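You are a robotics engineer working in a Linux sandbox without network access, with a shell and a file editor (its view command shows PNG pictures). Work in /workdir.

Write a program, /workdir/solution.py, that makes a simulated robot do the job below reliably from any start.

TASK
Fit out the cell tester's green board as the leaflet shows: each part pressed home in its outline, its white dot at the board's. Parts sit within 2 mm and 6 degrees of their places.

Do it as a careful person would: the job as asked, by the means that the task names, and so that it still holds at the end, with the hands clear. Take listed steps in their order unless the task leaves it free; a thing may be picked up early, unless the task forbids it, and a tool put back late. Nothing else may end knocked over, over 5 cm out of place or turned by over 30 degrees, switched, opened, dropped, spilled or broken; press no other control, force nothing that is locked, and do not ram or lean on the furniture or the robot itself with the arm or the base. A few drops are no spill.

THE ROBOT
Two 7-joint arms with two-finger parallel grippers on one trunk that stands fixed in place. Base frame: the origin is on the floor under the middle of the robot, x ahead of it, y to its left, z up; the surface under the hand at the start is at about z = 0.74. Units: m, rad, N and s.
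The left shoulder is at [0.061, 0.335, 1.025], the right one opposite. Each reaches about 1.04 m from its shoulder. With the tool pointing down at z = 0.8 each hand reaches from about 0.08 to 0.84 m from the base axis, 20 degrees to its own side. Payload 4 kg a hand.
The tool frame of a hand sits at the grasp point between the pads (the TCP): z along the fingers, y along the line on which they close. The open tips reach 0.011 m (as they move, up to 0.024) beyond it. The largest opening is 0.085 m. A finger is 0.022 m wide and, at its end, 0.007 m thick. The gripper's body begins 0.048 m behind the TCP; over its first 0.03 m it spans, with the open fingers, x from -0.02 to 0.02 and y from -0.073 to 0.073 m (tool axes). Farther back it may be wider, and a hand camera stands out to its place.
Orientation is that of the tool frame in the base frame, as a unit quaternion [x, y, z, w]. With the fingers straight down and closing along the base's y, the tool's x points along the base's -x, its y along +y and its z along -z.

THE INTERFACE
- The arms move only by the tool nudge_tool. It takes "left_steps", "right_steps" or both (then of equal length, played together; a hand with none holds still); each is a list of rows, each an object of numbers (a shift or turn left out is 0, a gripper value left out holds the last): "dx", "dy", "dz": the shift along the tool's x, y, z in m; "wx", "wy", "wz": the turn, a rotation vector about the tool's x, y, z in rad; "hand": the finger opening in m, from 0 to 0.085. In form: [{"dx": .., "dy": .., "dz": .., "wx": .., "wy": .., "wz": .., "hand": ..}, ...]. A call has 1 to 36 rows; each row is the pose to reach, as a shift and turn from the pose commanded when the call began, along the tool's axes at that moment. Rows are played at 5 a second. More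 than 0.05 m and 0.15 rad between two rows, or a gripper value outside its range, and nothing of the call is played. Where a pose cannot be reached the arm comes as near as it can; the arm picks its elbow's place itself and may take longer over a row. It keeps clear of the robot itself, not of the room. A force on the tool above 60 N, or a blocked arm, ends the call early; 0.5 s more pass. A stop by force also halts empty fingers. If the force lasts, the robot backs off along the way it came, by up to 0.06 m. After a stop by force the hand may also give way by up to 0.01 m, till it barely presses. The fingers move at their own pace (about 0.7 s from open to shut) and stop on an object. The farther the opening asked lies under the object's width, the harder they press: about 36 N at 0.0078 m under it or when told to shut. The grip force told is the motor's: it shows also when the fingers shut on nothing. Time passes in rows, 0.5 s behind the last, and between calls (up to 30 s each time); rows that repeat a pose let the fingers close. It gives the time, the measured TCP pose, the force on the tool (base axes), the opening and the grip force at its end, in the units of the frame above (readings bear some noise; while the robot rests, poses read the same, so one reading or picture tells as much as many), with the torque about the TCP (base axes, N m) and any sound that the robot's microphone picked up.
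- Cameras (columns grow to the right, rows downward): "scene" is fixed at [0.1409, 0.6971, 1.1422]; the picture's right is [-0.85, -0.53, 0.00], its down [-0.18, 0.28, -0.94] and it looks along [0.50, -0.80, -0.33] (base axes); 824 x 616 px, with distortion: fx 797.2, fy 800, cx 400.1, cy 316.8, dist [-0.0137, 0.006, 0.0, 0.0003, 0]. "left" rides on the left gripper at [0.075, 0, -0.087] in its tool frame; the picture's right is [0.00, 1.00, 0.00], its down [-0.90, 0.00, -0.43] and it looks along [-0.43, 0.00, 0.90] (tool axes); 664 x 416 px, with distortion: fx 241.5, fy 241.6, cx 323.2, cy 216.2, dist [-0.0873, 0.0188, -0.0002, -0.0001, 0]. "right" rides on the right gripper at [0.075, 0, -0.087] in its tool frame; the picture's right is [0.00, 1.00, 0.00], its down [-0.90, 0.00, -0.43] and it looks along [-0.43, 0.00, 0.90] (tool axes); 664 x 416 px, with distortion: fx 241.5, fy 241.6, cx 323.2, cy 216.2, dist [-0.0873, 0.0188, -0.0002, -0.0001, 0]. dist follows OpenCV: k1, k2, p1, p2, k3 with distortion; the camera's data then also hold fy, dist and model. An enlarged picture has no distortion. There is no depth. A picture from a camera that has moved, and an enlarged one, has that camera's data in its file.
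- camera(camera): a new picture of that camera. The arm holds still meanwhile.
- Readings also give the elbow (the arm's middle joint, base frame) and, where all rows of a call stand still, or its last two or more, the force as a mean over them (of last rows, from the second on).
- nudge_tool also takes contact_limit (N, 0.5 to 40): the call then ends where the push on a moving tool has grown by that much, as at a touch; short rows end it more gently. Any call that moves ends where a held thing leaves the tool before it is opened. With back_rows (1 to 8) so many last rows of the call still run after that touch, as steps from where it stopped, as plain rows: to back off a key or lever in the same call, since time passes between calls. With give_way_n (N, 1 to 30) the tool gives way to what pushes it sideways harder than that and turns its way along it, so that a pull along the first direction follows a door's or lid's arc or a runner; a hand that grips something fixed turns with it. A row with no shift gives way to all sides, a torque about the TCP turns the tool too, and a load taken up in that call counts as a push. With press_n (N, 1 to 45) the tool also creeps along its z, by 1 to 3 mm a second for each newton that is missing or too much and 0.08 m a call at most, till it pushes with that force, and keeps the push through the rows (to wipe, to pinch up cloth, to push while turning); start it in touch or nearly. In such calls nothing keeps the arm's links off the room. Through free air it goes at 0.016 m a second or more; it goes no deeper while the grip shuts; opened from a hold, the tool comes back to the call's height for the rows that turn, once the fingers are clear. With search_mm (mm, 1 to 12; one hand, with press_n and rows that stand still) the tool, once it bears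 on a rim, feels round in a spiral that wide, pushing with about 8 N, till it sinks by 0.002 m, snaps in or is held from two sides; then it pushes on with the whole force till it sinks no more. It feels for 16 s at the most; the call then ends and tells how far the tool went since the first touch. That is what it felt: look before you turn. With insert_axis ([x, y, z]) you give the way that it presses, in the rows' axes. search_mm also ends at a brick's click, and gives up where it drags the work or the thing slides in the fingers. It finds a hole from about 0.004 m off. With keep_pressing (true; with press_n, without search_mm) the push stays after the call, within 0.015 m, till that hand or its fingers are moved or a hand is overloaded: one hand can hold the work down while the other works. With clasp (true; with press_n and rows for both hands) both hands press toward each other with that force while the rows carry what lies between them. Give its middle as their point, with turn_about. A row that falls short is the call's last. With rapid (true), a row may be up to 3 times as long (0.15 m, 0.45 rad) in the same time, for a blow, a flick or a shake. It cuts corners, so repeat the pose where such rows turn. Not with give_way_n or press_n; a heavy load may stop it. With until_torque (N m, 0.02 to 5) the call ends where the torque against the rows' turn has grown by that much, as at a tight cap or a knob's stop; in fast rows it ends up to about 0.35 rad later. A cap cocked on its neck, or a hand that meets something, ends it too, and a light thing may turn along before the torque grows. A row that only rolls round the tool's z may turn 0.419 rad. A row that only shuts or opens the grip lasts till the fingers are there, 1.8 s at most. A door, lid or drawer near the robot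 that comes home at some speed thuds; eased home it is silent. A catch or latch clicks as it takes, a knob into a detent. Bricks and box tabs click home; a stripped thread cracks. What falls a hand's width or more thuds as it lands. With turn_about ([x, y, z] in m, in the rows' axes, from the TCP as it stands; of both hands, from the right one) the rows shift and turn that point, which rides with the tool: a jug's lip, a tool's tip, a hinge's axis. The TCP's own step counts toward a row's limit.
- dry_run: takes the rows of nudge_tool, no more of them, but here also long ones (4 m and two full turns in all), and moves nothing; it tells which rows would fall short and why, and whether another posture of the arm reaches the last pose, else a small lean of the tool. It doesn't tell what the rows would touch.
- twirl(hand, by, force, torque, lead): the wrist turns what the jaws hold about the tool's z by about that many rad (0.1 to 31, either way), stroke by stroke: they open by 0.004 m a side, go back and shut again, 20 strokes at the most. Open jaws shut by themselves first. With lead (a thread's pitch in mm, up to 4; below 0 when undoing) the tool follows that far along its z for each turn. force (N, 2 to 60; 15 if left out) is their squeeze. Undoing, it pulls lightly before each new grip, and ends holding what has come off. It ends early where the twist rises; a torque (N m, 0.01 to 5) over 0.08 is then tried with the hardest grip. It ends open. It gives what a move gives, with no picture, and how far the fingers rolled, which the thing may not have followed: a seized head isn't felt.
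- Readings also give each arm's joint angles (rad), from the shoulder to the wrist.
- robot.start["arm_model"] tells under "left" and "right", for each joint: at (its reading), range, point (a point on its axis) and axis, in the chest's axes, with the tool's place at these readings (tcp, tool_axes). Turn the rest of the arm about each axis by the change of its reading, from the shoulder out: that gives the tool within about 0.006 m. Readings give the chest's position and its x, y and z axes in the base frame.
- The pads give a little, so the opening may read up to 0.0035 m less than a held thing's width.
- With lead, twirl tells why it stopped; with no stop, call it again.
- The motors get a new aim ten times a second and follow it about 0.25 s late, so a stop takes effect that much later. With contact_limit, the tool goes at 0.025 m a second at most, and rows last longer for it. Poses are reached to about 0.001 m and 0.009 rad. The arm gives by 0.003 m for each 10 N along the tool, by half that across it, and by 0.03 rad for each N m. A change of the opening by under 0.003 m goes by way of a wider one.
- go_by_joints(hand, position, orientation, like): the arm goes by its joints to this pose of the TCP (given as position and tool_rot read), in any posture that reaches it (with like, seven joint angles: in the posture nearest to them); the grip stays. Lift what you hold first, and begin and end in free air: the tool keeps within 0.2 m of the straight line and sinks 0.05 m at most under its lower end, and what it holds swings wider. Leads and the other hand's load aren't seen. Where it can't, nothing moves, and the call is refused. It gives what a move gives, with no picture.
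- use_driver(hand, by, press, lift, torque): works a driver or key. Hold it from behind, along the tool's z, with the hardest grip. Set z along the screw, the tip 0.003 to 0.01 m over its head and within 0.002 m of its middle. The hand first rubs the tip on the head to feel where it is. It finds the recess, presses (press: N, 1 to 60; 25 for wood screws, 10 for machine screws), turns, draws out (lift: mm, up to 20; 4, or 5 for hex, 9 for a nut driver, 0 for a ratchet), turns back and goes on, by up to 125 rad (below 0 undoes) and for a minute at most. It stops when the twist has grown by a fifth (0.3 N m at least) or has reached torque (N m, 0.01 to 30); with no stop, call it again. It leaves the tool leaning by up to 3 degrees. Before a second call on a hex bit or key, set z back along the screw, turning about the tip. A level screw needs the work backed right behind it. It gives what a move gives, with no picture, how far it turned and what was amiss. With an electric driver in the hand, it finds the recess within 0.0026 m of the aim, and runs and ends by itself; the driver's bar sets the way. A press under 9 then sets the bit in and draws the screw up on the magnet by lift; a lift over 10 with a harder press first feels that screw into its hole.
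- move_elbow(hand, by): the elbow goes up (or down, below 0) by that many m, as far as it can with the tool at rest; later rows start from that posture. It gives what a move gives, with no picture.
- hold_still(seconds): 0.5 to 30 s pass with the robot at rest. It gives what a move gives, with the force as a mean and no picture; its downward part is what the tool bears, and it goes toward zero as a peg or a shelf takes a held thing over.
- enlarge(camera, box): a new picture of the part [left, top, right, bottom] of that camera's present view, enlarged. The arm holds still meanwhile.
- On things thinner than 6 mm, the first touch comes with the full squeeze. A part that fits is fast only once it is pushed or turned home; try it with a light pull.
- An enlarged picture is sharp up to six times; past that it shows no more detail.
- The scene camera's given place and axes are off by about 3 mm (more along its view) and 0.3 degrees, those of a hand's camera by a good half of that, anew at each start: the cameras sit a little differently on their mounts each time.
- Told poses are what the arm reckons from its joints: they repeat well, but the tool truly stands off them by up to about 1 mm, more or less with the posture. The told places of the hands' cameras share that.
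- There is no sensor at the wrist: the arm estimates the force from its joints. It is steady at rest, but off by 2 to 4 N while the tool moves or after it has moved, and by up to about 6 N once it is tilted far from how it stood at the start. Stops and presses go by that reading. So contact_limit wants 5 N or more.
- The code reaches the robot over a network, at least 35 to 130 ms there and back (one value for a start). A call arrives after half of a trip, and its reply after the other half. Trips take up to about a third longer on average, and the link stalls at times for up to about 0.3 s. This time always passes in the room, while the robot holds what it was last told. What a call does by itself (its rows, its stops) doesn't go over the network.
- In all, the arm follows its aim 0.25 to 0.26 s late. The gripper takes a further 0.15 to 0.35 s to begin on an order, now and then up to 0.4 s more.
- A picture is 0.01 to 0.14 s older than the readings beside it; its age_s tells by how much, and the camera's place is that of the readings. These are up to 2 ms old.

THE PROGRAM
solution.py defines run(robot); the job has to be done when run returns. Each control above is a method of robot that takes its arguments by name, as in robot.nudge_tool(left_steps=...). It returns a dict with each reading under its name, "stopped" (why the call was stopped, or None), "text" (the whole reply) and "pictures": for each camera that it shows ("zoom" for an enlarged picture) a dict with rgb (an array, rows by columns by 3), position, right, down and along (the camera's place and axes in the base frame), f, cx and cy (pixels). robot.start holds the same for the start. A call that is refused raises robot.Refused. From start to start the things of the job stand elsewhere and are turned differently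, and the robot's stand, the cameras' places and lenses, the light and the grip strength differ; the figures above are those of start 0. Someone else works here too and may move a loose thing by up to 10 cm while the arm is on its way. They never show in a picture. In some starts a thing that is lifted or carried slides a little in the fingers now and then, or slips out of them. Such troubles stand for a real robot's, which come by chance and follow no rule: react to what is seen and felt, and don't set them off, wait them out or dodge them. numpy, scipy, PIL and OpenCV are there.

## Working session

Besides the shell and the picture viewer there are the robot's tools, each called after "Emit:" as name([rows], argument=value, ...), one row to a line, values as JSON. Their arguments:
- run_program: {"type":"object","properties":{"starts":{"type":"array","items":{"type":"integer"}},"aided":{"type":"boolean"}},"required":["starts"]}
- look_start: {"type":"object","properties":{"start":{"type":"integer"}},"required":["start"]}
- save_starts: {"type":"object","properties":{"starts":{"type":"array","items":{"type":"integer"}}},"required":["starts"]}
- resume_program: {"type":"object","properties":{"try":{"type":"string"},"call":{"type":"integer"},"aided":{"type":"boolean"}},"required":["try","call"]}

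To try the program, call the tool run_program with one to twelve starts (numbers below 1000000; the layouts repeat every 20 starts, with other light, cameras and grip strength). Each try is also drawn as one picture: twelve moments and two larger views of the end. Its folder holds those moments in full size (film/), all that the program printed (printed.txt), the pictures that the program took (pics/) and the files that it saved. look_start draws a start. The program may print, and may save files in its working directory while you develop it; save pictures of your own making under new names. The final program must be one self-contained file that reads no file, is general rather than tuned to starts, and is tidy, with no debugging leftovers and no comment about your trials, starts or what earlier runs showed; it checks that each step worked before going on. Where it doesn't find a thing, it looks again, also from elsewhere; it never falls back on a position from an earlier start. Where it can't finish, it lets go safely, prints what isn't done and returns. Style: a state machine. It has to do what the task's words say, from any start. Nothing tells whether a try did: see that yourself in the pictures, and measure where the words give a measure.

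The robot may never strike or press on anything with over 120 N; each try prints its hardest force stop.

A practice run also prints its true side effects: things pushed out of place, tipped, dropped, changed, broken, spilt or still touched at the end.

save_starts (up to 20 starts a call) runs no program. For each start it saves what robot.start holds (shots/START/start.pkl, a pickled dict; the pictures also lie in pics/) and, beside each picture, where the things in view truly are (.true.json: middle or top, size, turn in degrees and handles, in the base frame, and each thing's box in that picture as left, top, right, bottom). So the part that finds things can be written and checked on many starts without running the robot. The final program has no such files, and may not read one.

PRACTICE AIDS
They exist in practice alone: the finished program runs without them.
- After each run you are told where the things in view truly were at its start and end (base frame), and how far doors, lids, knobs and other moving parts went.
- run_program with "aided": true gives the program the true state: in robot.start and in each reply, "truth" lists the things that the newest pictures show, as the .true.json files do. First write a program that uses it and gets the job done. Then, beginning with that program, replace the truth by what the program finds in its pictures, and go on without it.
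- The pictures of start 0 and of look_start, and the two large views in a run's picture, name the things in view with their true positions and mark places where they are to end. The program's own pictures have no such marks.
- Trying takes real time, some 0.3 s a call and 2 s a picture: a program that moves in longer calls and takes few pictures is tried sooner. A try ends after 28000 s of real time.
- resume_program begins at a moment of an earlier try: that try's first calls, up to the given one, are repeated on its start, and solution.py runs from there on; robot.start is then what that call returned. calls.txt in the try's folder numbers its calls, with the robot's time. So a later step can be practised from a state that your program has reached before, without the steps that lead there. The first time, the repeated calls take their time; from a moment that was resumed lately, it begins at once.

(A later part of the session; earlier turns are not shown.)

```bash
cd /workdir; grep -n "card" runs/020_start15/log.txt | sed -n '/DROPPED/,$p' | head -5; awk '/CHOOSE|card6/{f=1} f' runs/020_start15/log.txt | grep -n "" | sed -n '1,5p' >/dev/null; awk '$1>720 && $1<900' runs/020_start15/log.txt | cut -c1-170 | head -40; cat dev/show.py | head -40; ls runs/020_start15
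```

```text
 723.5 #547 !!! Trouble DROPPED
 723.5 #547 RECOVER card6
 727.1 #551 SEARCH card6
 734.0 #559     v80 sight card ev 358 e 0.86 c 0.86 at [620.8 -94.1 761.2] tilt 95 1.5s
 734.0 #559 APPROACH card6
 734.0 #559     plan none 0.6s
 734.0 #559 SEARCH card6
 775.7 #598     board [599.9 -70.0 761.4][0.0 -0.0 -90.1] trays 2 cal [np.True_, np.True_] 30s
 809.1 #602     v94 sight card ev -12 e 0.44 c 0.21 at [619.8 128.7 762.8] tilt 0 0.3s
 812.8 #606     v95 sight card ev -8 e 0.47 c 0.21 at [561.5 264.8 762.8] tilt 0 0.3s
 817.5 #611     v96 sight card ev -2 e 0.74 c 0.00 at [560.4 -275.6 762.7] tilt 4 0.3s
 820.9 #615     v97 sight card ev -5 e 0.71 c 0.00 at [560.6 -346.5 762.7] tilt 5 0.3s
 846.6 #647     board [600.0 -70.0 760.7][-0.0 0.0 -90.2] trays 2 cal [np.True_, np.True_] 26s
 881.6 #652     v110 sight card ev 369 e 0.85 c 0.89 at [620.8 -94.1 762.5] tilt 93 1.1s
 881.6 #652 APPROACH card6
 881.6 #652     plan none 0.8s
 881.6 #652 SEARCH card6
"""show.py run view-numbers [-n no overlay] [-c cols] [-s scale] -> v/s.png"""
from lib import *
def views(run):
    d=sorted(glob.glob(f'/workdir/runs/*{run}'))[-1] if not run[0].isdigit() or '_' not in run else f'/workdir/runs/{run}'
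    out=[]
    for e in pickle.load(open(d+'/views.pkl','rb')):
        P=e['pose']; v=View(dict(right=P[:3,0],down=P[:3,1],along=P[:3,2],position=P[:3,3],f=e['f'],cx=e['centre'][0],cy=e['centre'][1],rgb=cv2.imdecode(e['jpg'],1)[...,::-1].copy()),None,Boxes(*e['cover']),e['gain'])
        v.e=e; out.append(v)
    return out
def opt(k,d): return type(d)(sys.argv[sys.argv.index(k)+1]) if k in sys.argv else d
if __name__=='__main__':
    ims=[]; a=[x for i,x in enumerate(sys.argv[1:],1) if not x.startswith('-') and sys.argv[i-1] not in('-c','-s')]
    for run,ns in zip(a[::2],a[1::2]):
        V=views(run)
        for n in map(int,ns.split(',')):
            v=V[n]; im=draw(v,[] if '-n' in sys.argv else [(BOARD if k=='board' else TRAYS[k] if k in(0,1) else KINDS[k].shape,P) for k,P in v.e['items']],opt('-s',1.0))
            cv2.putText(im,f'{run[-8:]} v{n} {v.e["state"]}',(4,14),0,0.45,(255,255,0),1); ims.append(im)
    c=min(opt('-c',2),len(ims)); ims+=[ims[0]*0]*(-len(ims)%c); h,w=ims[0].shape[:2]
    cv2.imwrite('/workdir/v/s.png',np.vstack([np.hstack([cv2.resize(i,(w,h)) for i in ims[k:k+c]]) for k in range(0,len(ims),c)])[...,::-1])
calls.txt
film
film.png
log.txt
pics
printed.txt
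solution.py
views.pkl
```

```bash
cd /workdir; cat src/80_scout.py src/60_world.py
```

```text
# ---------------------------------------------------------------- looking round

GOOD_EDGES, FAIR_EDGES = 0.68, 0.45


def credible(sighting):
    """Tells whether a part is seen where it is expected. Its edges alone may do, as a lamp's glare hides colours."""
    return sighting.edges > GOOD_EDGES or sighting.edges > FAIR_EDGES and sighting.evidence > 0


def from_above(tried=()):
    """A price for lines of sight: steep ones are cheap, unless they have been tried."""
    def wish(sights):
        return 4 * (1 + sights[:, 2]) + sum(3 * ramp(sights @ sight, 0.9, 0.08) for sight in tried)
    return wish


def facing(normal):
    """A price for lines of sight: those are cheap that slant down on an upright face, from either side."""
    return lambda sights: 30 * (sights[:, 2] + 0.83) ** 2 + 3 * (sights @ np.cross(normal, EZ)) ** 2


def along(direction):
    """A price for lines of sight that stray from a direction."""
    return lambda sights: 40 * (1 - sights @ unit(direction))


class Scout:
    """Finds the things on the bench, and keeps the world's model up to date."""

    def __init__(self, link, world, pilot):
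        self.link, self.world, self.pilot = link, world, pilot
        self.tiles = {arm: [] for arm in link.arms}

    def station(self, arm, x, y):
        """Takes two wide pictures of the bench from over a place."""
        level = self.world.level
        self.pilot.travel(arm, arm.within_reach(frame(tool_axes(arm.side * math.pi / 2), (x, y, level + 0.21)), 0.03), 0.06)
        if not arm.calibrated:
            arm.calibrate()
        views = [arm.look(np.array([x + ahead, y - arm.side * 0.025, level]), 0.15) for ahead in (-0.09, 0.13)]
        self.tiles[arm] += views
        arm.gain = colour_gain(self.tiles[arm])
        for view in self.tiles[arm]:
            view.gain = arm.gain
        return views

    def fit_board(self, views):
        """Looks for the green board in some pictures; tells whether it was found."""
        rough = rough_board(views, self.world.board[2, 3])
        starts = [] if rough is None else [rough, rough @ HALF_TURN]
        hold = stiffness(0.01, (1e-5, 1e-5, 0.1))
        fits = [fit(BOARD, start @ frame(None, step), views, (6, 4, 2.5, 1.5, 1, 0.6), hold, others=self.world.part_boxes())
                for start in starts for step in 4 * MM * np.array([EX, -EX, EY, -EY])]
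        shares = [edge_share(BOARD, pose, views, self.world.part_boxes()) for pose in fits]
        if max(shares, default=0) < 0.35:
            return False
        self.world.move_board(fits[np.argmax(shares)])
        return True

    def board_seen(self, arm, views):
        """The board's pose as an arm has it just now, from close pictures."""
        others = self.world.part_boxes() + arm.body.at(arm.pose)[len(arm.shape):]
        hold, prior = stiffness(0.003, 0.01), self.world.board
        middle = views[-1].on_level(np.array(views[-1].rgb.shape[1::-1]) / 2, prior[2, 3])
        for steps in ([(0, 0)], itertools.product((-4, 0, 4), repeat=2)):
            fits = [fit(BOARD, shifted(prior, np.array([*step, 0]) * MM), views, (3, 2, 1.4, 1, 0.6, 0.4), hold, prior, others, middle)
                    for step in steps]
            share, k = max((edge_share(BOARD, pose, views, others), k) for k, pose in enumerate(fits))
            if share > FAIR_EDGES:
                return fits[k]
        self.fit_board([self.look_at(prior[:3, 3], 0.2, from_above(), 0.33)])
        raise Trouble("the board is not where it was")

    def visit_board(self, point, distance, *radii):
        """Takes close pictures of a place on the board. Gives the arm, the pictures and the board's pose in them."""
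        arm, pose = self.pilot.vantage(point, distance, facing(self.world.board[:3, 1]))
        self.pilot.travel(arm, pose)
        views = [arm.look(point, radius) for radius in radii]
        return arm, views, self.board_seen(arm, views)

    def survey(self, shift=0.0):
        """Takes pictures of the whole bench, and finds the board, the trays and the leaflet in them."""
        x, y = self.world.board[:2, 3]
        views = [view for arm in self.link.arms for aside in (0.03, 0.21, 0.39)
                 for view in self.station(arm, x - 0.03 - shift, y + arm.side * (aside + shift))]
        found = self.fit_board(views)
        self.world.trays = find_trays(views, self.world.level)
        self.world.leaflet = find_leaflet(views, self.world.board, self.world.level)
        return views if found else []

    def leads(self, views, kinds, on_board):
        """For each kind, the places in some pictures where such a part may lie, the most promising first."""
        world = self.world
        spots = {kind: [] for kind in kinds}
        for view, z in itertools.product(views, (world.level + 0.012, world.board[2, 3] + 0.009)[:1 + on_board]):
            chart = Chart(view, z)
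            for kind in kinds:
                spots[kind] += [spot for spot in chart.spots(kind) if world.over_board(spot[1]) == (z > world.board[2, 3])]
        leads = {kind: [] for kind in kinds}
        for kind, found in leads.items():
            if kind.name == "card" and len(views) > 1:
                spots[kind] += [(0.3, apply(holder, kind.middle)) for holder in world.holders(kind)]
            for _, point in sorted(spots[kind], key=lambda spot: -spot[0]):
                if world.leaflet.distances(point).min() > 0.014 and all(np.linalg.norm(point - other) > 0.018 for other, _ in found):
                    found.append((point, []))
        return leads

    def explained(self, point):
        """Tells whether something that is known already lies at a place."""
        known = self.world.part_boxes() + BOARD.solid[:-2].at(self.world.board).grown(-2 * MM)
        return known.distances(point).min() < 0.004

    def find_parts(self, views, kinds, on_board=False):
        """Examines the likely places in some pictures till no part of these kinds is missing."""
        leads = self.leads(views, kinds, on_board)
        for _ in range(7):
            due = []
            for kind, queue in leads.items():
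                queue[:] = [lead for lead in queue if not self.explained(lead[0])]
                due += [(kind, *queue.pop(0)) for _ in queue[:max(self.world.missing(kind), 0)]]
            for kind, point, tried in sorted(due, key=lambda lead: lead[1][1]):
                if not self.explained(point) and self.examine(kind, point, tried):
                    leads[kind].insert(len(tried) - 1, (point, tried))

    def look_at(self, point, radius, wish, distance=0.22):
        arm, pose = self.pilot.vantage(point, distance, wish)
        self.pilot.travel(arm, pose)
        return arm.look(point, radius)

    def refit_trays(self, view, point):
        """Notes where the trays stand whose rims a close picture shows near a point."""
        world = self.world
        others, hold = world.part_boxes() + BOARD.solid.at(world.board), stiffness((0.003, 0.003, 1e-6), (1e-5, 1e-5, 0.005))
        for k, (tray, prior) in enumerate(world.trays):
            if abs((abs(apply(inverse(prior), point)[:2]) - tray.solid.halves[0, :2]).max()) < 0.03:
                fits = [fit(tray, prior @ frame(None, np.array([*step, 0]) * MM), [view], (3, 2, 1.4, 1, 0.6), hold, prior, others, point)
                        for step in itertools.product((0, -6, 6), repeat=2)]
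                share, j = max((edge_share(tray, pose, [view], others) - 10 * gap(pose, prior)[0], j) for j, pose in enumerate(fits))
                if share > FAIR_EDGES:
                    world.trays[k] = tray, fits[j]

    def surroundings(self, point, part=None):
        return (self.world.part_boxes(part) + self.world.sockets()).near(point, 0.08)

    def sighting(self, kind, view, point, part=None):
        """The likeliest pose of a part near a point in a picture."""
        self.refit_trays(view, point)
        others, found = self.surroundings(point, part), []
        for holder in self.world.holders(kind):
            if kind.name == "card" and np.linalg.norm(holder[:2, 3] - point[:2]) < 0.02:
                found += standing_card(view, holder, others)
        if max((sighting.edges for sighting in found), default=0) < FAIR_EDGES:
            aim = view.on_level(view.project(point)[0], max(self.world.floor(point) + 0.009, self.world.level + 0.012))
            spots = [spot for _, spot in Chart(view, aim[2]).spots(kind, 0.15) if np.linalg.norm(spot - aim) < 0.02]
            found += recognise(kind, view, min(spots, key=lambda spot: np.linalg.norm(spot - aim), default=aim), others)
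        return max(found, key=lambda sighting: sighting.evidence)

    def resting_pose(self, kind, sighting, view, part=None):
        """The pose of a sighted part, set down on what is under it, and level unless it leans on something."""
        pose = self.world.rested(kind, sighting.pose, view.eye)
        if self.world.unsupported(kind, pose, part):
            flat = turned(pose, turn_vector(levelled(pose[:3, :3]) @ pose[:3, :3].T), apply(pose, kind.middle))
            flat = refine(kind, flat, view, (1.4, 1, 0.6, 0.4), 0.002)
            if judge(kind, flat, view)[1] > sighting.edges - 0.15:
                return self.world.rested(kind, flat, view.eye)
        return pose

    def examine(self, kind, point, tried):
        """Looks closely at a place, along a line of sight not yet tried, and notes a part that lies there.

        Tells whether the place is worth another look.
        """
        view = self.look_at(point, kind.radius + 0.022, from_above(tried))
        tried.append(unit(point - view.eye))
        best = self.sighting(kind, view, point)
        if best.evidence > 0 and best.edges > GOOD_EDGES - 0.05 * len(tried):
            self.world.note(Part(kind, self.resting_pose(kind, best, view), best.edges))
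            return False
        return len(tried) < 3 and best.edges > 0.25 and best.colour > 0.4

    def confirm(self, arm, part):
        """Looks at a part from where the arm is and notes its pose; tells whether it is still there."""
        kind, others = part.kind, self.surroundings(part.middle, part)
        view = arm.look(part.middle, kind.radius + 0.018)
        best = self.sighting(kind, view, part.middle, part)
        again = likeliest(kind, [refine(kind, part.pose, view, (2.5, 1.5, 1, 0.6, 0.4), others=others)], view, others)
        if again.evidence > 0.95 * best.evidence or part.clarity > best.edges and again.edges > best.edges - 0.08:
            best, part.clarity = again, max(part.clarity, again.edges)
        else:
            part.clarity = best.edges
        if not credible(best):
            return False
        pose = self.resting_pose(kind, best, view, part)
        alike = kind.twin(pose, part.pose, kind.likeness(pose))
        shift, angle = gap(alike, part.pose)
        part.sure = kind.likeness(pose) == kind.symmetry or part.sure and shift < 0.005 and angle < 0.2
        part.pose = right_way_round(kind, alike, view)
        return True

    def find_dot(self, part):
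        """Looks from low down at the top of a part that lies on its side, to see at which end its dot is."""
        kind = part.kind
        view = self.look_at(part.middle, kind.radius + 0.006, along(-part.pose[:3, 2] - 0.8 * EZ), 0.17)
        if dot_evidence(kind, refine(kind, part.pose, view, (3, 2, 1.2, 0.8), 0.03), view) < 0:
            part.pose = part.pose @ HALF_TURN
        part.sure = True

    def find_pins(self, arm):
        """Shows a round part's underside to the other hand's camera, to see how it is turned in the hand."""
        kind = arm.load.kind
        self.pilot.travel(arm, self.pilot.showing(arm))
        pose = arm.pose @ arm.held
        viewer, place = self.pilot.vantage(apply(pose, -3 * MM * EZ), 0.17, along(pose[:3, 2]), arm)
        self.pilot.travel(viewer, place, alone=False)
        seen = pin_bearing(kind, pose, viewer.look(pose[:3, 3], kind.radius + 0.005))
        viewer.go(back(viewer.aim, 0.03))
        if seen is None:
            raise Trouble(f"the pins of the {kind.name} are not seen")
        spin = inverse(pose) @ kind.twin(pose, seen, 0)
        arm.held, arm.taken, arm.load.sure = arm.held @ spin, arm.taken @ spin, True

    def search(self, kind, point, on_board=False):
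        """Looks for a missing part round a place, and failing that over the whole bench."""
        self.find_parts([self.look_at(point, 0.14, from_above(), 0.3)], [kind], on_board)
        for shift in (0.0, 0.06):
            if self.world.missing(kind) > 0:
                self.find_parts(self.survey(shift), [kind], on_board or shift > 0)

    def in_slot(self, slot, view, board):
        """How high over its seat a slot's part stands in a picture, or None if it is not seen there."""
        kind, others = slot.kind, self.world.part_boxes(slot.part)
        seat = board @ inverse(self.world.board) @ slot.part.pose
        hold = stiffness((0.1 * MM, 0.1 * MM, 0.003), 0.01)
        fits = [fit(kind.shape, shifted(seat, height * MM * EZ), [view], (1.4, 1, 0.6, 0.4), hold, others=others) for height in (-1, 1, 3, 5, 7)]
        best = likeliest(kind, fits, view, others + BOARD.solid[:-2].at(board).near(seat[:3, 3], 0.03))
        offset = best.pose[:3, 3] - seat[:3, 3]
        there = credible(best) and math.hypot(*offset[:2]) < 0.003 and kind.angle(best.pose, seat) < 0.25
        return offset[2] if there else None


# ---------------------------------------------------------------- the bench as the robot knows it

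class Part:
    """A part that has been found. It is sure once its turn about its own axis has been seen.

    clarity is the share of its edges that the clearest picture of its present pose has shown.
    """

    def __init__(self, kind, pose, clarity=0.0):
        self.kind, self.pose, self.clarity = kind, pose, clarity
        self.sure = kind.likeness(pose) == kind.symmetry
        self.seated = self.handled = False
        self.troubles = 0

    @property
    def middle(self):
        return apply(self.pose, self.kind.middle)


class Slot:
    """A place on the board."""

    def __init__(self, name, x, y):
        self.kind = KINDS[name]
        self.local = frame(None, np.array([x, y, SOCKET_HEIGHT]) * MM)
        self.lead_in = (SHAFT_TOP - SOCKET_HEIGHT if name == "knob" else 6) * MM
        self.part = None
        self.snapped = False
        self.steps = self.troubles = self.passes = self.rests = self.shoves = self.pushes = 0
        self.tried = []
        self.bias = np.zeros(3)
        self.done = False


class World:
    def __init__(self, board):
        self.board = board
        self.trays = []
        self.leaflet = Boxes()
        self.parts = []
        self.slots = [Slot(*entry) for entry in LEAFLET]

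    @property
    def level(self):
        return self.board[2, 3] - BOARD_HEIGHT

    def note(self, part):
        """Adds a part that has been found. A smaller one that was seen in the same place was a piece of it."""
        boxes = part.kind.boxes.at(part.pose)
        self.parts = [other for other in self.parts
                      if other.seated or other.kind.radius > 0.8 * part.kind.radius or boxes.distances(other.middle).min() > 0.004]
        self.parts.append(part)

    def move_board(self, pose):
        for part in self.parts:
            if part.seated:
                part.pose = pose @ inverse(self.board) @ part.pose
        self.board = pose

    def raise_level(self, height):
        """Takes everything on the bench to stand so much higher than was thought."""
        self.board = shifted(self.board, height * EZ)
        self.trays = [(tray, shifted(pose, height * EZ)) for tray, pose in self.trays]
        for part in self.parts:
            part.pose = shifted(part.pose, height * EZ)

    def furniture(self):
        boxes = Boxes(frame(None, (0.9, 0, self.level - 0.05)), (0.65, 1.2, 0.05)) + self.leaflet + BOARD.solid.at(self.board)
        return sum((tray.solid.at(pose) for tray, pose in self.trays), boxes)

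    def part_boxes(self, without=None):
        return sum((part.kind.boxes.at(part.pose) for part in self.parts if part is not without), Boxes())

    def obstacles(self, without=None):
        return self.furniture() + self.part_boxes(without)

    def free_spot(self, without=None):
        """A place on the table in front of the board with room round it."""
        x, y = self.board[:2, 3]
        spots = np.array([(x - ahead, y + aside, self.level + 0.02) for ahead in (0.14, 0.17) for aside in np.arange(-0.2, 0.21, 0.02)])
        room = self.obstacles(without)[1:].distances(spots).min(1)
        return spots[np.argmin(abs(spots[:, 1]) + 20 * np.maximum(0.05 - room, 0))]

    def loose(self, kind):
        return [part for part in self.parts if part.kind is kind and not part.seated]

    def missing(self, kind):
        return sum(slot.kind is kind and not slot.part for slot in self.slots) - len(self.loose(kind))

    def seats(self, slot):
        """The poses in which a part sits right in a slot."""
        count = slot.kind.symmetry or 12
        return [self.board @ slot.local @ frame(turn(EZ * 2 * math.pi * k / count)) for k in range(count)]

    def holders(self, kind):
        """The poses of a part that stands in one of the trays' holders for its kind."""
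        return [pose @ frame(None, np.array([x, y, SOCKET_HEIGHT + 1]) * MM) for tray, pose in self.trays
                for name, (x, y) in zip(TRAY_KINDS[TRAYS.index(tray)], TRAY_SPOTS) if name == kind.name]

    def on_bench(self, points):
        """Tells which points lie on the part of the table that the hands work on."""
        x, y = np.moveaxis(points - self.board[:3, 3], -1, 0)[:2]
        return (x > -0.21) & (x < 0.2) & (abs(y) < 0.48)

    def over_board(self, points, margin=0.0):
        return (abs(apply(inverse(self.board), points)[..., :2]) < np.array([110, 75]) * MM - margin).all(-1)

    def floor(self, points, margin=0.0):
        """The height of the table, tray or board under each of some points; their rims count only inside a margin."""
        heights = self.level + BOARD_HEIGHT * self.over_board(points, margin)
        for _, tray in self.trays:
            heights = heights + TRAY_HEIGHT * (abs(apply(inverse(tray), points)[..., :2]) < np.array([110, 95]) * MM - margin).all(-1)
        return heights

    def sockets(self):
        """What stands up from the board and the trays."""
        return sum((tray.solid[1:].at(pose) for tray, pose in self.trays), BOARD.solid[:-2].at(self.board))

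    def unsupported(self, kind, pose, without=None):
        """Tells whether a pose leans although nothing is there to lean on."""
        corners = apply(pose, kind.corners)
        even = np.ptp([self.floor(corners, margin) for margin in (-0.004, 0.004)]) < MM
        things = self.sockets() + self.part_boxes(without) + BOARD.solid[-1:].at(self.board) + self.leaflet
        return leaning(kind, pose) and even and kind.boxes.room(pose, things)[0] > 2 * MM

    def rested(self, kind, pose, eye):
        """A sighted pose, moved along the line of sight till the part rests on the table, a tray or the board.

        A part that is seen well above them, as on a socket, stays as it is.
        """
        if any(gap(kind.twin(pose, holder), holder)[0] < 0.005 for holder in self.holders(kind) if kind.name == "card"):
            return pose
        ray = apply(pose, kind.middle) - eye
        steps = np.linspace(-0.06, 0.06, 241)
        tried = apply(pose, kind.corners) + steps[:, None, None] * ray
        heights = (tried[..., 2] - self.floor(tried, 0.004)).min(1)
        best = np.argmin(abs(heights) + 0.1 * abs(steps * ray[2]))
        lowered = shifted(pose, steps[best] * ray)
        room, before = kind.boxes.room([lowered, pose], self.sockets() + BOARD.solid[-1:].at(self.board))
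        return pose if abs(heights[best]) > MM or room < min(before, 0) - 1.5 * MM else lowered
```

```bash
cd /workdir/dev; grep "sight card" ../runs/020_start5/log.txt | awk '$1>1250' | cut -c1-110 | head -24; echo; grep "sight card" ../runs/020_start2/log.txt | awk '$1>950' | cut -c1-110| head -14; python3 show.py 020_start15 80,110 -n
```

```text
1260.4 #932     v137 sight card ev 367 e 0.85 c 0.88 at [779.6 -154.8 764.0] tilt 96 1.1s
1338.3 #978     v151 sight card ev 0 e 0.67 c 0.08 at [777.1 90.7 763.4] tilt 5 0.4s
1351.3 #985     v152 sight card ev 8 e 0.76 c 0.25 at [778.7 93.0 754.7] tilt 133 1.6s
1369.0 #992     v153 sight card ev -7 e 0.58 c 0.13 at [779.8 89.7 763.4] tilt 0 0.4s
1436.8 #1032     v167 sight card ev -1 e 0.65 c 0.08 at [777.3 90.9 763.6] tilt 5 0.4s
1440.5 #1036     v168 sight card ev -6 e 0.68 c 0.00 at [722.8 231.9 763.6] tilt 1 0.4s
1444.2 #1040     v169 sight card ev -4 e 0.72 c 0.00 at [723.9 -327.0 763.6] tilt 3 0.4s
1510.9 #1080     v182 sight card ev 382 e 0.87 c 0.90 at [779.8 -154.7 764.0] tilt 93 1.2s
1583.2 #1123     v196 sight card ev 1 e 0.66 c 0.08 at [777.3 90.9 763.7] tilt 5 0.4s
1596.4 #1130     v197 sight card ev 19 e 0.81 c 0.29 at [781.7 89.2 752.0] tilt 133 1.4s
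1613.8 #1137     v198 sight card ev -7 e 0.60 c 0.10 at [780.1 91.2 763.8] tilt 3 0.4s
1683.6 #1179     v212 sight card ev -2 e 0.65 c 0.07 at [777.3 87.6 763.5] tilt 5 0.4s
1687.3 #1183     v213 sight card ev -10 e 0.62 c 0.00 at [722.7 231.7 763.5] tilt 0 0.3s
1691.0 #1187     v214 sight card ev -1 e 0.73 c 0.00 at [725.5 -330.7 763.5] tilt 4 0.4s
1757.6 #1225     v227 sight card ev 382 e 0.88 c 0.90 at [779.7 -154.8 763.8] tilt 93 1.2s
1830.0 #1267     v241 sight card ev 3 e 0.66 c 0.08 at [777.5 90.9 763.8] tilt 5 0.3s
1838.6 #1272     v242 sight card ev 3 e 0.72 c 0.03 at [782.4 92.2 749.3] tilt 40 1.8s
1856.4 #1279     v243 sight card ev -0 e 0.81 c 0.16 at [777.4 93.1 755.0] tilt 148 1.9s
1873.0 #1286     v244 sight card ev -9 e 0.44 c 0.48 at [777.9 97.6 753.9] tilt 143 2.2s
1945.5 #1326     v258 sight card ev 1 e 0.67 c 0.08 at [777.3 91.0 763.5] tilt 5 0.3s
1953.1 #1330     v259 sight card ev 16 e 0.80 c 0.26 at [782.4 93.0 750.9] tilt 134 1.7s
2022.8 #1370     v273 sight card ev 4 e 0.67 c 0.08 at [777.5 88.3 763.4] tilt 5 0.3s
2035.7 #1377     v274 sight card ev 5 e 0.59 c 0.00 at [787.5 89.6 746.4] tilt 56 1.7s
2041.2 #1381     v275 sight card ev -9 e 0.63 c 0.00 at [784.9 87.9 750.1] tilt 60 2.3s

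1025.6 #753     v133 sight card ev -6 e 0.69 c 0.03 at [666.7 74.9 762.9] tilt 4 0.3s
1029.3 #757     v134 sight card ev -5 e 0.50 c 0.19 at [611.4 213.1 762.9] tilt 0 0.3s
1033.0 #761     v135 sight card ev -1 e 0.73 c 0.01 at [610.7 -324.0 762.9] tilt 4 0.3s
1036.5 #765     v136 sight card ev 2 e 0.76 c 0.01 at [610.8 -398.0 762.9] tilt 4 0.3s
1042.7 #769     v137 sight card ev 4 e 0.75 c 0.17 at [614.3 -397.7 766.4] tilt 158 2.9s
1049.8 #772     v138 sight card ev -46 e 0.45 c 0.08 at [612.6 -396.2 762.8] tilt 9 0.5s
1078.4 #794     v139 sight card ev -54 e 0.46 c 0.01 at [612.2 -396.4 762.9] tilt 7 0.6s
1087.5 #799     v140 sight card ev 2 e 0.67 c 0.28 at [613.1 -393.7 762.3] tilt 157 2.1s
1116.0 #819     v141 sight card ev 20 e 0.80 c 0.34 at [612.2 -395.5 749.8] tilt 147 1.9s
1198.7 #864     v155 sight card ev -2 e 0.72 c 0.00 at [666.6 79.4 763.2] tilt 3 0.4s
1202.4 #868     v156 sight card ev -11 e 0.56 c 0.00 at [609.7 219.1 763.2] tilt 1 0.3s
1206.0 #872     v157 sight card ev -0 e 0.75 c 0.01 at [610.6 -324.6 763.2] tilt 4 0.4s
1208.6 #875     v158 sight card ev -1 e 0.76 c 0.00 at [610.9 -398.9 763.2] tilt 4 0.3s
1266.2 #909     v171 sight card ev -5 e 0.72 c 0.00 at [668.4 79.8 763.3] tilt 4 0.3s
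```

View /workdir/v/s.png

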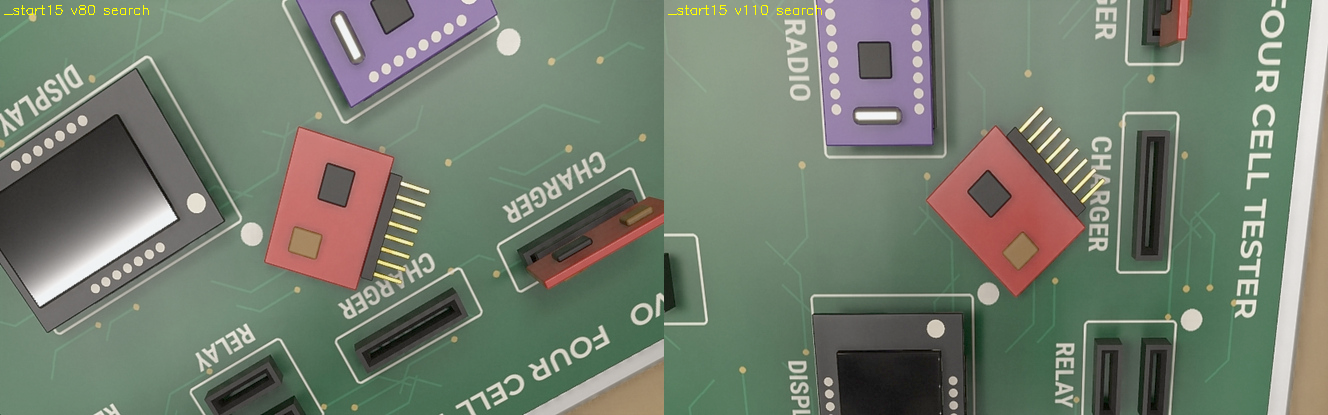

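```bash
cd /workdir/dev; grep "sight card" ../runs/020_start2/log.txt | awk '$1>950' | grep -v " c 0.[0-3]" | cut -c1-110| head -14; python3 show.py 020_start5 137,182 -n; cp ../v/s.png ../v/a.png; cat ../src/50_arm.py | sed -n '95,288p'
```

```text
1282.0 #925     v175 sight card ev 28 e 0.70 c 0.59 at [699.2 -107.6 770.6] tilt 169 1.2s
1560.1 #1102     v228 sight card ev -8 e 0.38 c 0.59 at [616.7 -397.1 750.6] tilt 145 2.0s
1975.0 #1361     v310 sight card ev 13 e 0.50 c 0.73 at [613.2 -327.3 747.1] tilt 147 2.0s
2323.2 #1585     v378 sight card ev 40 e 0.75 c 0.65 at [699.6 -106.4 767.6] tilt 174 1.3s
2580.5 #1754     v431 sight card ev 36 e 0.61 c 0.78 at [699.8 -106.2 768.0] tilt 178 1.0s
2588.1 #1760     v432 sight card ev 45 e 0.94 c 0.89 at [697.8 -109.6 771.8] tilt 1 0.9s
2600.8 #1766     v433 sight card ev 22 e 0.76 c 0.59 at [697.4 -105.3 770.5] tilt 90 0.9s
        joints = np.array(model["point"])
        chest = frame(np.transpose(link.readings["chest axes"]), link.readings["chest position"])
        self.shoulder = apply(chest, [*joints[0, :2], joints[1, 2]])
        self.upper, self.lower = (np.linalg.norm(joints[k + 2] - joints[k]) for k in (1, 3))
        self.wrist = np.linalg.norm(model["tcp"] - joints[5])

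    def reading(self, key):
        return self.link.readings[f"{self.name}_{key}"]

    @property
    def pose(self):
        return frame(Rotation.from_quat(self.reading("tool_rot")).as_matrix(), self.reading("position"))

    @property
    def width(self):
        return self.reading("gripper_width")

    @property
    def force(self):
        return np.array(self.reading("wrist_force"))

    @property
    def shape(self):
        return hand_boxes(round(max(self.width, 0.0), 4))

    @property
    def body(self):
        """The boxes of the hand and of what it holds."""
        return self.shape + self.load.kind.boxes.at(self.held) if self.load else self.shape

    @property
    def eye(self):
        return apply(self.pose, self.camera[:3, 3])

    @property
    def downward(self):
        """Straight down, in the tool's axes."""
        return list(-self.aim[2, :3])

    def posture(self, poses):
        """With the elbow up: the arm's stretch, the wrist's bend and roll, and the last joint's angle."""
        def dot(a, b):
            return (a * b).sum(-1, keepdims=True)

        x, y, z, place = np.moveaxis(np.asarray(poses)[..., :3, :], -1, 0)
        line = place - self.wrist * z - self.shoulder
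        stretch = np.sqrt(dot(line, line))
        line = line / stretch
        up = unit(EZ - line[..., 2:] * line)
        cosine = np.clip((self.lower ** 2 + stretch ** 2 - self.upper ** 2) / (2 * self.lower * stretch), -1, 1)
        sine = np.sqrt(1 - cosine ** 2)
        forearm, below = cosine * line - sine * up, -sine * line - cosine * up
        angles = (np.arccos(np.clip(dot(forearm, z), -1, 1)), np.arctan2(dot(np.cross(below, z), forearm), dot(below, z)),
                  self.side * np.arctan2(-dot(forearm, y), dot(forearm, x)))
        return [value[..., 0] for value in (stretch, *angles)]

    def strain(self, poses):
        """How awkward poses are: 0 for an easy one, infinite for one out of reach."""
        stretch, bend, roll, last = self.posture(poses)
        spare = self.upper + self.lower - stretch
        excesses = (0.04 - spare) / 0.03, (bend - 1.75) / 0.2, (0.55 - bend) / 0.25, abs(roll) - 1.4, (abs(last) - 2.5) / 0.4
        possible = (spare > 0.008) & (stretch > 0.27) & (bend > 0.2) & (bend < 1.97) & (abs(roll) < 2.3)
        return np.where(possible, (np.maximum(excesses, 0) ** 2).sum(0), np.inf)

    def within_reach(self, pose, spare=0.02):
        """A pose, pulled level toward the shoulder as far as the arm's length demands."""
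        line = back(pose, self.wrist)[:3, 3] - self.shoulder
        radius = math.sqrt(max((self.upper + self.lower - spare) ** 2 - line[2] ** 2, 0.01))
        return shifted(pose, -max(math.hypot(*line[:2]) - radius, 0) * unit(line * (1, 1, 0)))

    def rows(self, poses, opening=None):
        rows, before = [], np.zeros(3)
        for step in inverse(self.aim) @ np.array(poses):
            spin = turn_vector(step[:3, :3])
            before = min((spin + 2 * math.pi * k * unit(spin) for k in (0, -1, 1)), key=lambda way: np.linalg.norm(way - before))
            row = dict(zip(("dx", "dy", "dz", "wx", "wy", "wz"), map(float, (*step[:3, 3], *before))))
            rows.append(row if opening is None else dict(row, hand=float(np.clip(opening, 0, WIDE))))
        return rows

    def would_reach(self, poses):
        """Asks the robot whether the arm can follow these poses."""
        stride = math.ceil(len(poses) / 34)
        try:
            reply = self.link.robot.dry_run(**{f"{self.name}_steps": self.rows(poses[::-1][::stride][::-1])})
        except self.link.robot.Refused:
            return False
        return "would fall short" not in reply["text"]

    def play(self, poses, opening=None, **options):
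        """Follows poses that lie one row apart. Tells whether the last one was reached unhindered."""
        while poses:
            count = len(list(itertools.takewhile(lambda pose: gap(self.aim, pose)[1] < 2.9, poses[:36])))
            batch, poses = poses[:count], poses[count:]
            reply = self.link.call("nudge_tool", **{f"{self.name}_steps": self.rows(batch, opening)}, **options)
            self.resting, self.aim = False, batch[-1]
            if reply["stopped"] or "out of reach" in reply["text"] or "press_n" in options:
                self.rest()
                self.aim = self.pose
                off, askew = gap(self.aim, batch[-1])
                if reply["stopped"] or off > 0.006 or askew > 0.05:
                    return False
        return True

    def rest(self):
        """Waits till the arm stands still."""
        for _ in range(0 if self.resting else 8):
            before = self.pose
            self.link.call("hold_still", seconds=0.5)
            if gap(before, self.pose)[0] < 0.3 * MM:
                break
        self.resting = True

    def go(self, pose, opening=None, step=0.048, **options):
        return self.play(straight(self.aim, pose, step), opening, **options)

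    def settle(self, pose, tolerance, **options):
        """Goes to a pose nearby, and takes up what the joints lag behind, to a tolerance that may differ along
        x, y and z. Tells whether nothing hindered it."""
        for slack in (1, 1, 1, 1.2, 1.4, 1.7, 2):
            self.rest()
            self.aim = self.pose
            off = np.linalg.norm((self.aim - pose)[:3, 3] / tolerance)
            if max(off, gap(self.aim, pose)[1] / (20 * np.min(tolerance))) < slack:
                break
            if not self.go(pose, step=0.01, **options):
                return False
        return True

    def lift(self, height, step=0.02, **options):
        return self.go(shifted(self.aim, height * EZ), step=step, **options)

    def grip(self, opening):
        self.play([self.aim] * 2, opening)

    def pixel(self, points):
        """Where points appear in this hand's plain picture."""
        local = apply(inverse(self.pose @ self.camera), points)
        flat = local[..., :2] / np.maximum(local[..., 2:], 1e-3)
        r2 = np.minimum((flat ** 2).sum(-1, keepdims=True), 4)
        k1, k2 = self.lens.get("dist", (0, 0))[:2]
        return flat * (1 + k1 * r2 + k2 * r2 ** 2) * self.lens["f"] + (self.lens["cx"], self.lens["cy"])

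    def look(self, point, radius):
        """An enlarged picture that shows about this much round a point."""
        self.rest()
        size = np.array(self.lens["rgb"].shape[1::-1])
        distance = np.linalg.norm(point - self.eye)
        half = np.clip(self.lens["f"] * radius / distance / size[1], 1 / 12, 1 / 2) * size
        centre = np.clip(self.pixel(point), half, size - half)
        box = [int(round(value)) for value in (*(centre - half), *(centre + half))]
        picture = self.link.call("enlarge", camera=self.name, box=box)["pictures"]["zoom"]
        other = self.link.other(self)
        cover = self.shape[:6].at(self.pose) + other.shape.at(other.pose)
        return View(picture, self.pose @ self.camera, cover.grown(0.2 * MM), self.gain)

    def calibrate(self):
        """Finds out how the camera really sits, from where it sees the hand's own pads."""
        view = self.look(apply(self.pose, (0.011, 0, 0.003)), 0.03)
        view.cover = Boxes()
        pads, hold = pad_shape(self.width), stiffness(0.003, 0.004, self.pose[:3, :3])
        starts = [self.pose @ frame(None, np.array(step) * MM) for step in itertools.product((-2, 2), (-2.5, 0, 2.5), (-3, 0, 3))]
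        fits = [fit(pads, start, [view], (2, 1.4, 1, 0.6, 0.4), hold, self.pose) for start in starts]
        seen = max(fits, key=lambda pose: edge_share(pads, pose, [view]))
        self.calibrated = edge_share(pads, seen, [view]) > 0.7
        if self.calibrated:
            self.camera = inverse(seen) @ view.pose


class Link:
    """The robot, with its newest readings."""

    def __init__(self, robot):
        self.robot = robot
        self.readings = dict(robot.start)
        self.snaps = 0
        self.arms = [Arm(self, "left"), Arm(self, "right")]

    def call(self, control, **arguments):
        reply = getattr(self.robot, control)(**arguments)
        self.readings.update(reply)
        self.snaps += "snap" in reply["text"].partition("heard")[2]
        return reply

    def other(self, arm):
        return self.arms[arm is self.arms[0]]


def plain_view(picture):
    """A camera's plain picture, freed of its distortion."""
    f, cx, cy = picture["f"], picture["cx"], picture["cy"]
    lens, ideal = (np.array([[f, 0, cx], [0, fy, cy], [0, 0, 1.0]]) for fy in (picture.get("fy", f), f))
    return View(dict(picture, rgb=cv2.undistort(picture["rgb"], lens, np.array(picture.get("dist", [0.0] * 5)), None, ideal)))
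```

View /workdir/v/a.png

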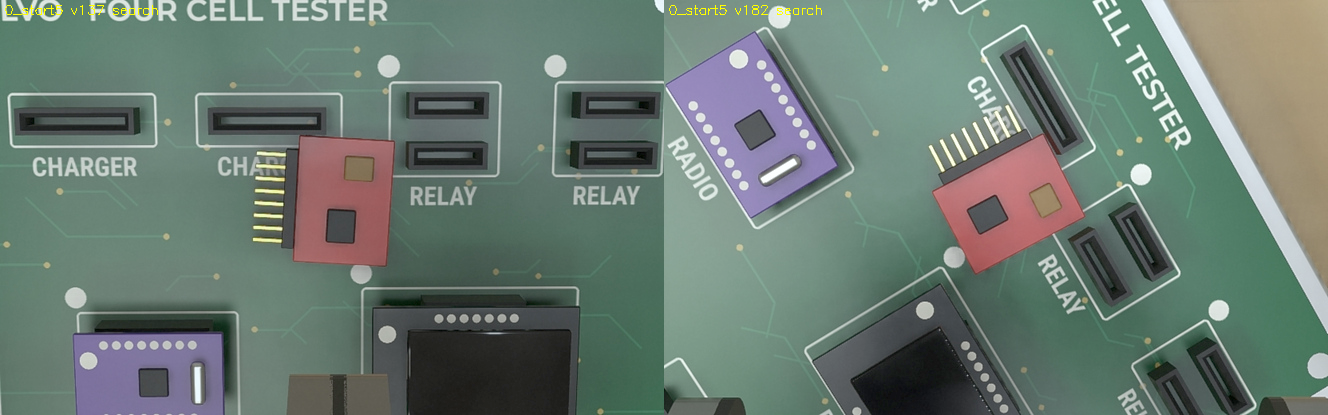

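```bash
cd /workdir; grep -n "def shove" -A32 /tmp/src_017/90_job.py | head -50; grep -n "def shove" -A36 /tmp/src_017/70_plan.py | head -60; grep -l "drag" runs/01[0-7]*/log.txt; grep -h -A8 "Shove.*drag" runs/01[0-7]*/log.txt | cut -c1-200 | head -50
```

```text
127:    def shove(self):
128-        """Slides a part away from what it lies against, so that the fingers find room round it."""
129-        arm, (start, stroke, drag) = self.arm, self.plan.way
130-        self.slot.shoves += 1
131-        self.slot.tried.append((arm, start))
132-        self.pilot.travel(arm, shifted(start, STANDOFF * EZ), 0.03)
133-        planned = self.part.pose
134-        if self.scout.confirm(arm, self.part) and gap(planned, self.part.pose)[0] < 0.006:
135-            start = shifted(start, (self.part.pose - planned)[:3, 3] * (1, 1, 0))
136-            arm.go(shifted(start, 0.02 * EZ), 0.0)
137-            arm.settle(shifted(start, 0.02 * EZ), 0.7 * MM)
138-            free = arm.go(shifted(start, -0.006 * drag * EZ), step=0.002, contact_limit=FEEL)
139-            if not drag and (not free or arm.force[2] > 2.5):
140-                arm.lift(0.003)
141-            options = dict(press_n=FEEL, insert_axis=arm.downward) if drag else dict(contact_limit=TOUCH)
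142-            arm.go(shifted(arm.aim, stroke), step=0.003, **options)
143-            arm.go(shifted(arm.aim, STANDOFF * EZ - 0.005 * unit(stroke) * (not drag)), step=0.01)
144-        self.world.parts.remove(self.part)
145-        return self.search
146-
147-    def take(self, arm, grasp, pose, spare, feel=False):
148-        """Closes a hand on a part that has this pose, if need be with the tips down on the floor beside it."""
149-        tool, width = pose @ grasp.poses[0], grasp.widths[0]
150-        arm.go(back(tool, 0.03), width + spare)
151-        arm.settle(back(tool, 0.03), 0.7 * MM)
152-        free = arm.go(tool, step=0.005, contact_limit=TOUCH) and arm.settle(tool, 0.7 * MM, contact_limit=TOUCH)
153-        if gap(arm.pose, tool)[0] < 0.003:
154-            if feel and not (free and arm.lift(-0.004, 0.7 * MM, contact_limit=FEEL)):
155-                arm.lift(tip_reach(width) - tip_reach(width + spare))
156-            arm.grip(0.0)
157-            if -0.004 < arm.width - width < 0.002 and arm.width > 0.001:
158-                arm.held = arm.taken = frame(None, (inverse(arm.pose) @ tool)[:3, 3] * (1, 0, 1)) @ inverse(grasp.poses[0])
159-                arm.load = self.part
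278:    def shove(self):
279-        """The cheapest plan in which shut fingers slide the part away from what it lies against."""
280-        part, hand, best = self.part, hand_boxes(0.0), NO_PLAN
281-        things = self.obstacles[1:].near(part.middle, 0.3)
282-        things = things[things.corners()[..., 2].max(1) > part.kind.boxes.lowest(part.pose) + 1.5 * MM]
283-        for price, bearing, slide in self.slides(things):
284-            for (extra, tip, height, stroke, drag), quarter, lean in itertools.product(self.touches(slide), range(4), SLIGHT_LEANS):
285-                cost = 16 + price + extra + 3 * self.slot.shoves + 6 * np.linalg.norm(lean) + quarter % 2 * (0.3 if drag else math.inf)
286-                if cost >= best.cost:
287-                    continue
288-                start = back(frame(tool_axes(bearing + quarter * math.pi / 2, lean), tip), tip_reach(0.0))
289-                start = shifted(start, (height - hand.lowest(start)) * EZ)
290-                cost, k = min((cost + arm_costs(arm, start) + self.repeats(arm, start), k) for k, arm in enumerate(self.link.arms))
291-                if cost < best.cost:
292-                    way = [shifted(start, share * stroke - 0.004 * drag * EZ) for share in np.linspace(0, 1, 6)]
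293-                    cost += room_cost(2 * MM - hand.room(way, things).min())
294-                    best = cheapest(best, Plan(cost, self.link.arms[k], None, Shove(start, stroke, drag)))
295-        return best
296-
297-    def repeats(self, arm, tools):
298-        """What it costs to try again what has been tried in vain."""
299-        return sum(2 * (angles_between(tools[..., :3, :3], tool[:3, :3]) < 0.4) for by, tool in self.slot.tried if by is arm)
300-
301-    def from_table(self):
302-        """The cheapest plan for a part that lies loose."""
303-        pose, options, best = self.part.pose, [], NO_PLAN
304-        tools = pose @ self.grasps.poses
305-        hand = hand_costs(self.grasps, pose, self.obstacles, np.zeros(len(tools)))
306-        for arm in self.link.arms:
307-            turning = angles_between(tools[:, :3, :3], arm.aim[:3, :3])
308-            nearby = (turning < 0.3) & (np.linalg.norm(arm.aim[:3, 3] - self.part.middle) < 0.12)
309-            costs = hand + arm_costs(arm, tools) + self.repeats(arm, tools) + 0.05 * turning - 0.7 * nearby
310-            seating, seats = self.seatings[arm]
311-            k = np.argmin(costs + seating)
312-            best = cheapest(best, Plan(costs[k] + seating[k], arm, self.grasps[[k]], Seating(seats[k])))
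313-            left = costs < MOST_COST
314-            if left.any():
runs/017_start11/log.txt
runs/017_start14/log.txt
1113.0 #893     plan l Shove 11.9 drag@[51 -9 0] 0.5s
1113.0 #893 SHOVE fuse13
1123.7 #898     v120 tray [1.3 3.3 -0.0] 0.0 > [560.2 201.3]
1123.7 #898     v120 sight fuse ev 211 e 0.82 c 0.95 at [633.2 88.9 748.1] tilt 100 1.4s
1123.7 #898     now True [633.2 89.1 748.6] tilt 100 0.85
1127.6 #900     settle [-0.4 -0.3 0.1] -> [-0.4 -0.3 0.2] 0.3deg 1 calls
1130.9 #901     nudge l {'contact_limit': 6.0} pos [633.7 89.6 774.7] F [-3.4 -0.2 2.4] w 0.0  
1135.1 #902     nudge l {'press_n': 6.0} pos [683.4 79.6 763.9] F [-7.2 1.4 7.2] w 0.0  
1138.1 #904 SEARCH fuse13
--
1148.0 #915     plan l Shove 15.3 drag@[52 -0 0] 0.6s
1148.0 #915 SHOVE fuse13
1159.1 #921     v123 tray [0.4 -0.2 -0.0] 0.0 > [564.2 198.0]
1159.1 #921     v123 sight fuse ev 231 e 0.87 c 0.99 at [639.2 82.7 746.5] tilt 92 1.2s
1159.1 #921     now True [639.1 82.6 746.5] tilt 96 0.91
1162.8 #923     settle [-0.1 -0.0 -0.4] -> [-0.0 -0.0 -0.2] 0.1deg 1 calls
1166.2 #924     nudge l {'contact_limit': 6.0} pos [638.8 83.2 774.5] F [-2.3 0.2 0.0] w 0.0 TOUCH 
1172.6 #927     nudge l {'press_n': 6.0} pos [690.3 81.6 764.3] F [-6.7 0.6 6.7] w 0.0  
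1175.6 #929 SEARCH fuse13
--
1184.6 #939     plan l Shove 18.4 drag@[52 -0 0] 0.6s
1184.6 #939 SHOVE fuse13
1192.8 #944     v126 tray [0.7 0.3 0.0] 0.0 > [566.3 197.4]
1192.8 #944     v126 sight fuse ev 238 e 0.87 c 0.95 at [639.9 80.5 745.2] tilt 90 1.2s
1192.8 #944     now True [640.4 80.5 746.3] tilt 90 0.89
1196.5 #946     settle [-0.4 0.1 -0.0] -> [-0.3 0.1 0.2] 0.2deg 1 calls
1200.1 #947     nudge l {'contact_limit': 6.0} pos [640.2 80.1 774.2] F [-1.0 1.1 0.2] w 0.0 TOUCH 
1205.3 #949     nudge l {'press_n': 6.0} pos [692.0 79.0 764.3] F [-6.4 0.8 6.8] w 0.0  
1208.4 #951 SEARCH fuse13
--
1217.4 #961     plan r Shove 22.1 drag@[56 -0 0] 0.6s
1217.4 #961 SHOVE fuse13
1233.6 #970     v129 tray [-0.4 0.1 -0.0] 0.2 > [566.1 198.1]
1233.6 #970     v129 sight fuse ev 231 e 0.86 c 0.94 at [637.5 78.4 741.0] tilt 89 1.1s
1233.6 #970     now True [637.3 79.3 743.4] tilt 85 0.91
1237.1 #972     settle [-0.4 0.2 -0.2] -> [-0.3 0.2 0.0] 0.2deg 1 calls
1240.8 #973     nudge r {'contact_limit': 6.0} pos [637.1 74.8 769.6] F [2.4 0.8 1.0] w 0.0 TOUCH 
1245.6 #975     nudge r {'press_n': 6.0} pos [674.1 73.4 764.8] F [0.5 0.5 -0.3] w 0.0  right hand out of reach, approached as far as the arm can: row 13 (row 13: joint 4 at its end (1 is at the shoul
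1249.7 #978     nudge r {} pos [672.4 74.1 790.6] F [1.2 -0.6 -0.9] w 0.0  right hand out of reach, approached as far as the arm can: row 4 (row 4: joint 4 at its end (1 is at the shoulder); short by 
--
 764.8 #612     plan l Shove 11.2 drag@[24 -4 0] 0.4s
 764.8 #612 SHOVE plug9
 778.8 #619     v85 tray [0.0 -0.7 0.0] 0.4 > [610.0 299.3]
 778.8 #619     v85 sight plug ev 277 e 0.86 c 0.93 at [709.7 235.3 751.3] tilt 91 1.6s
 778.8 #619     now True [709.7 235.0 750.8] tilt 91 0.86
 784.2 #622     settle [-0.0 0.1 -0.0] -> [0.1 0.2 0.2] 0.1deg 2 calls
 787.7 #623     nudge l {'contact_limit': 6.0} pos [709.5 235.6 785.6] F [-0.3 -2.1 2.3] w 0.0 TOUCH 
 792.1 #626     nudge l {'press_n': 6.0} pos [732.7 231.6 779.5] F [-3.4 -1.3 3.5] w 0.0  
 796.2 #629 SEARCH plug9
--
```

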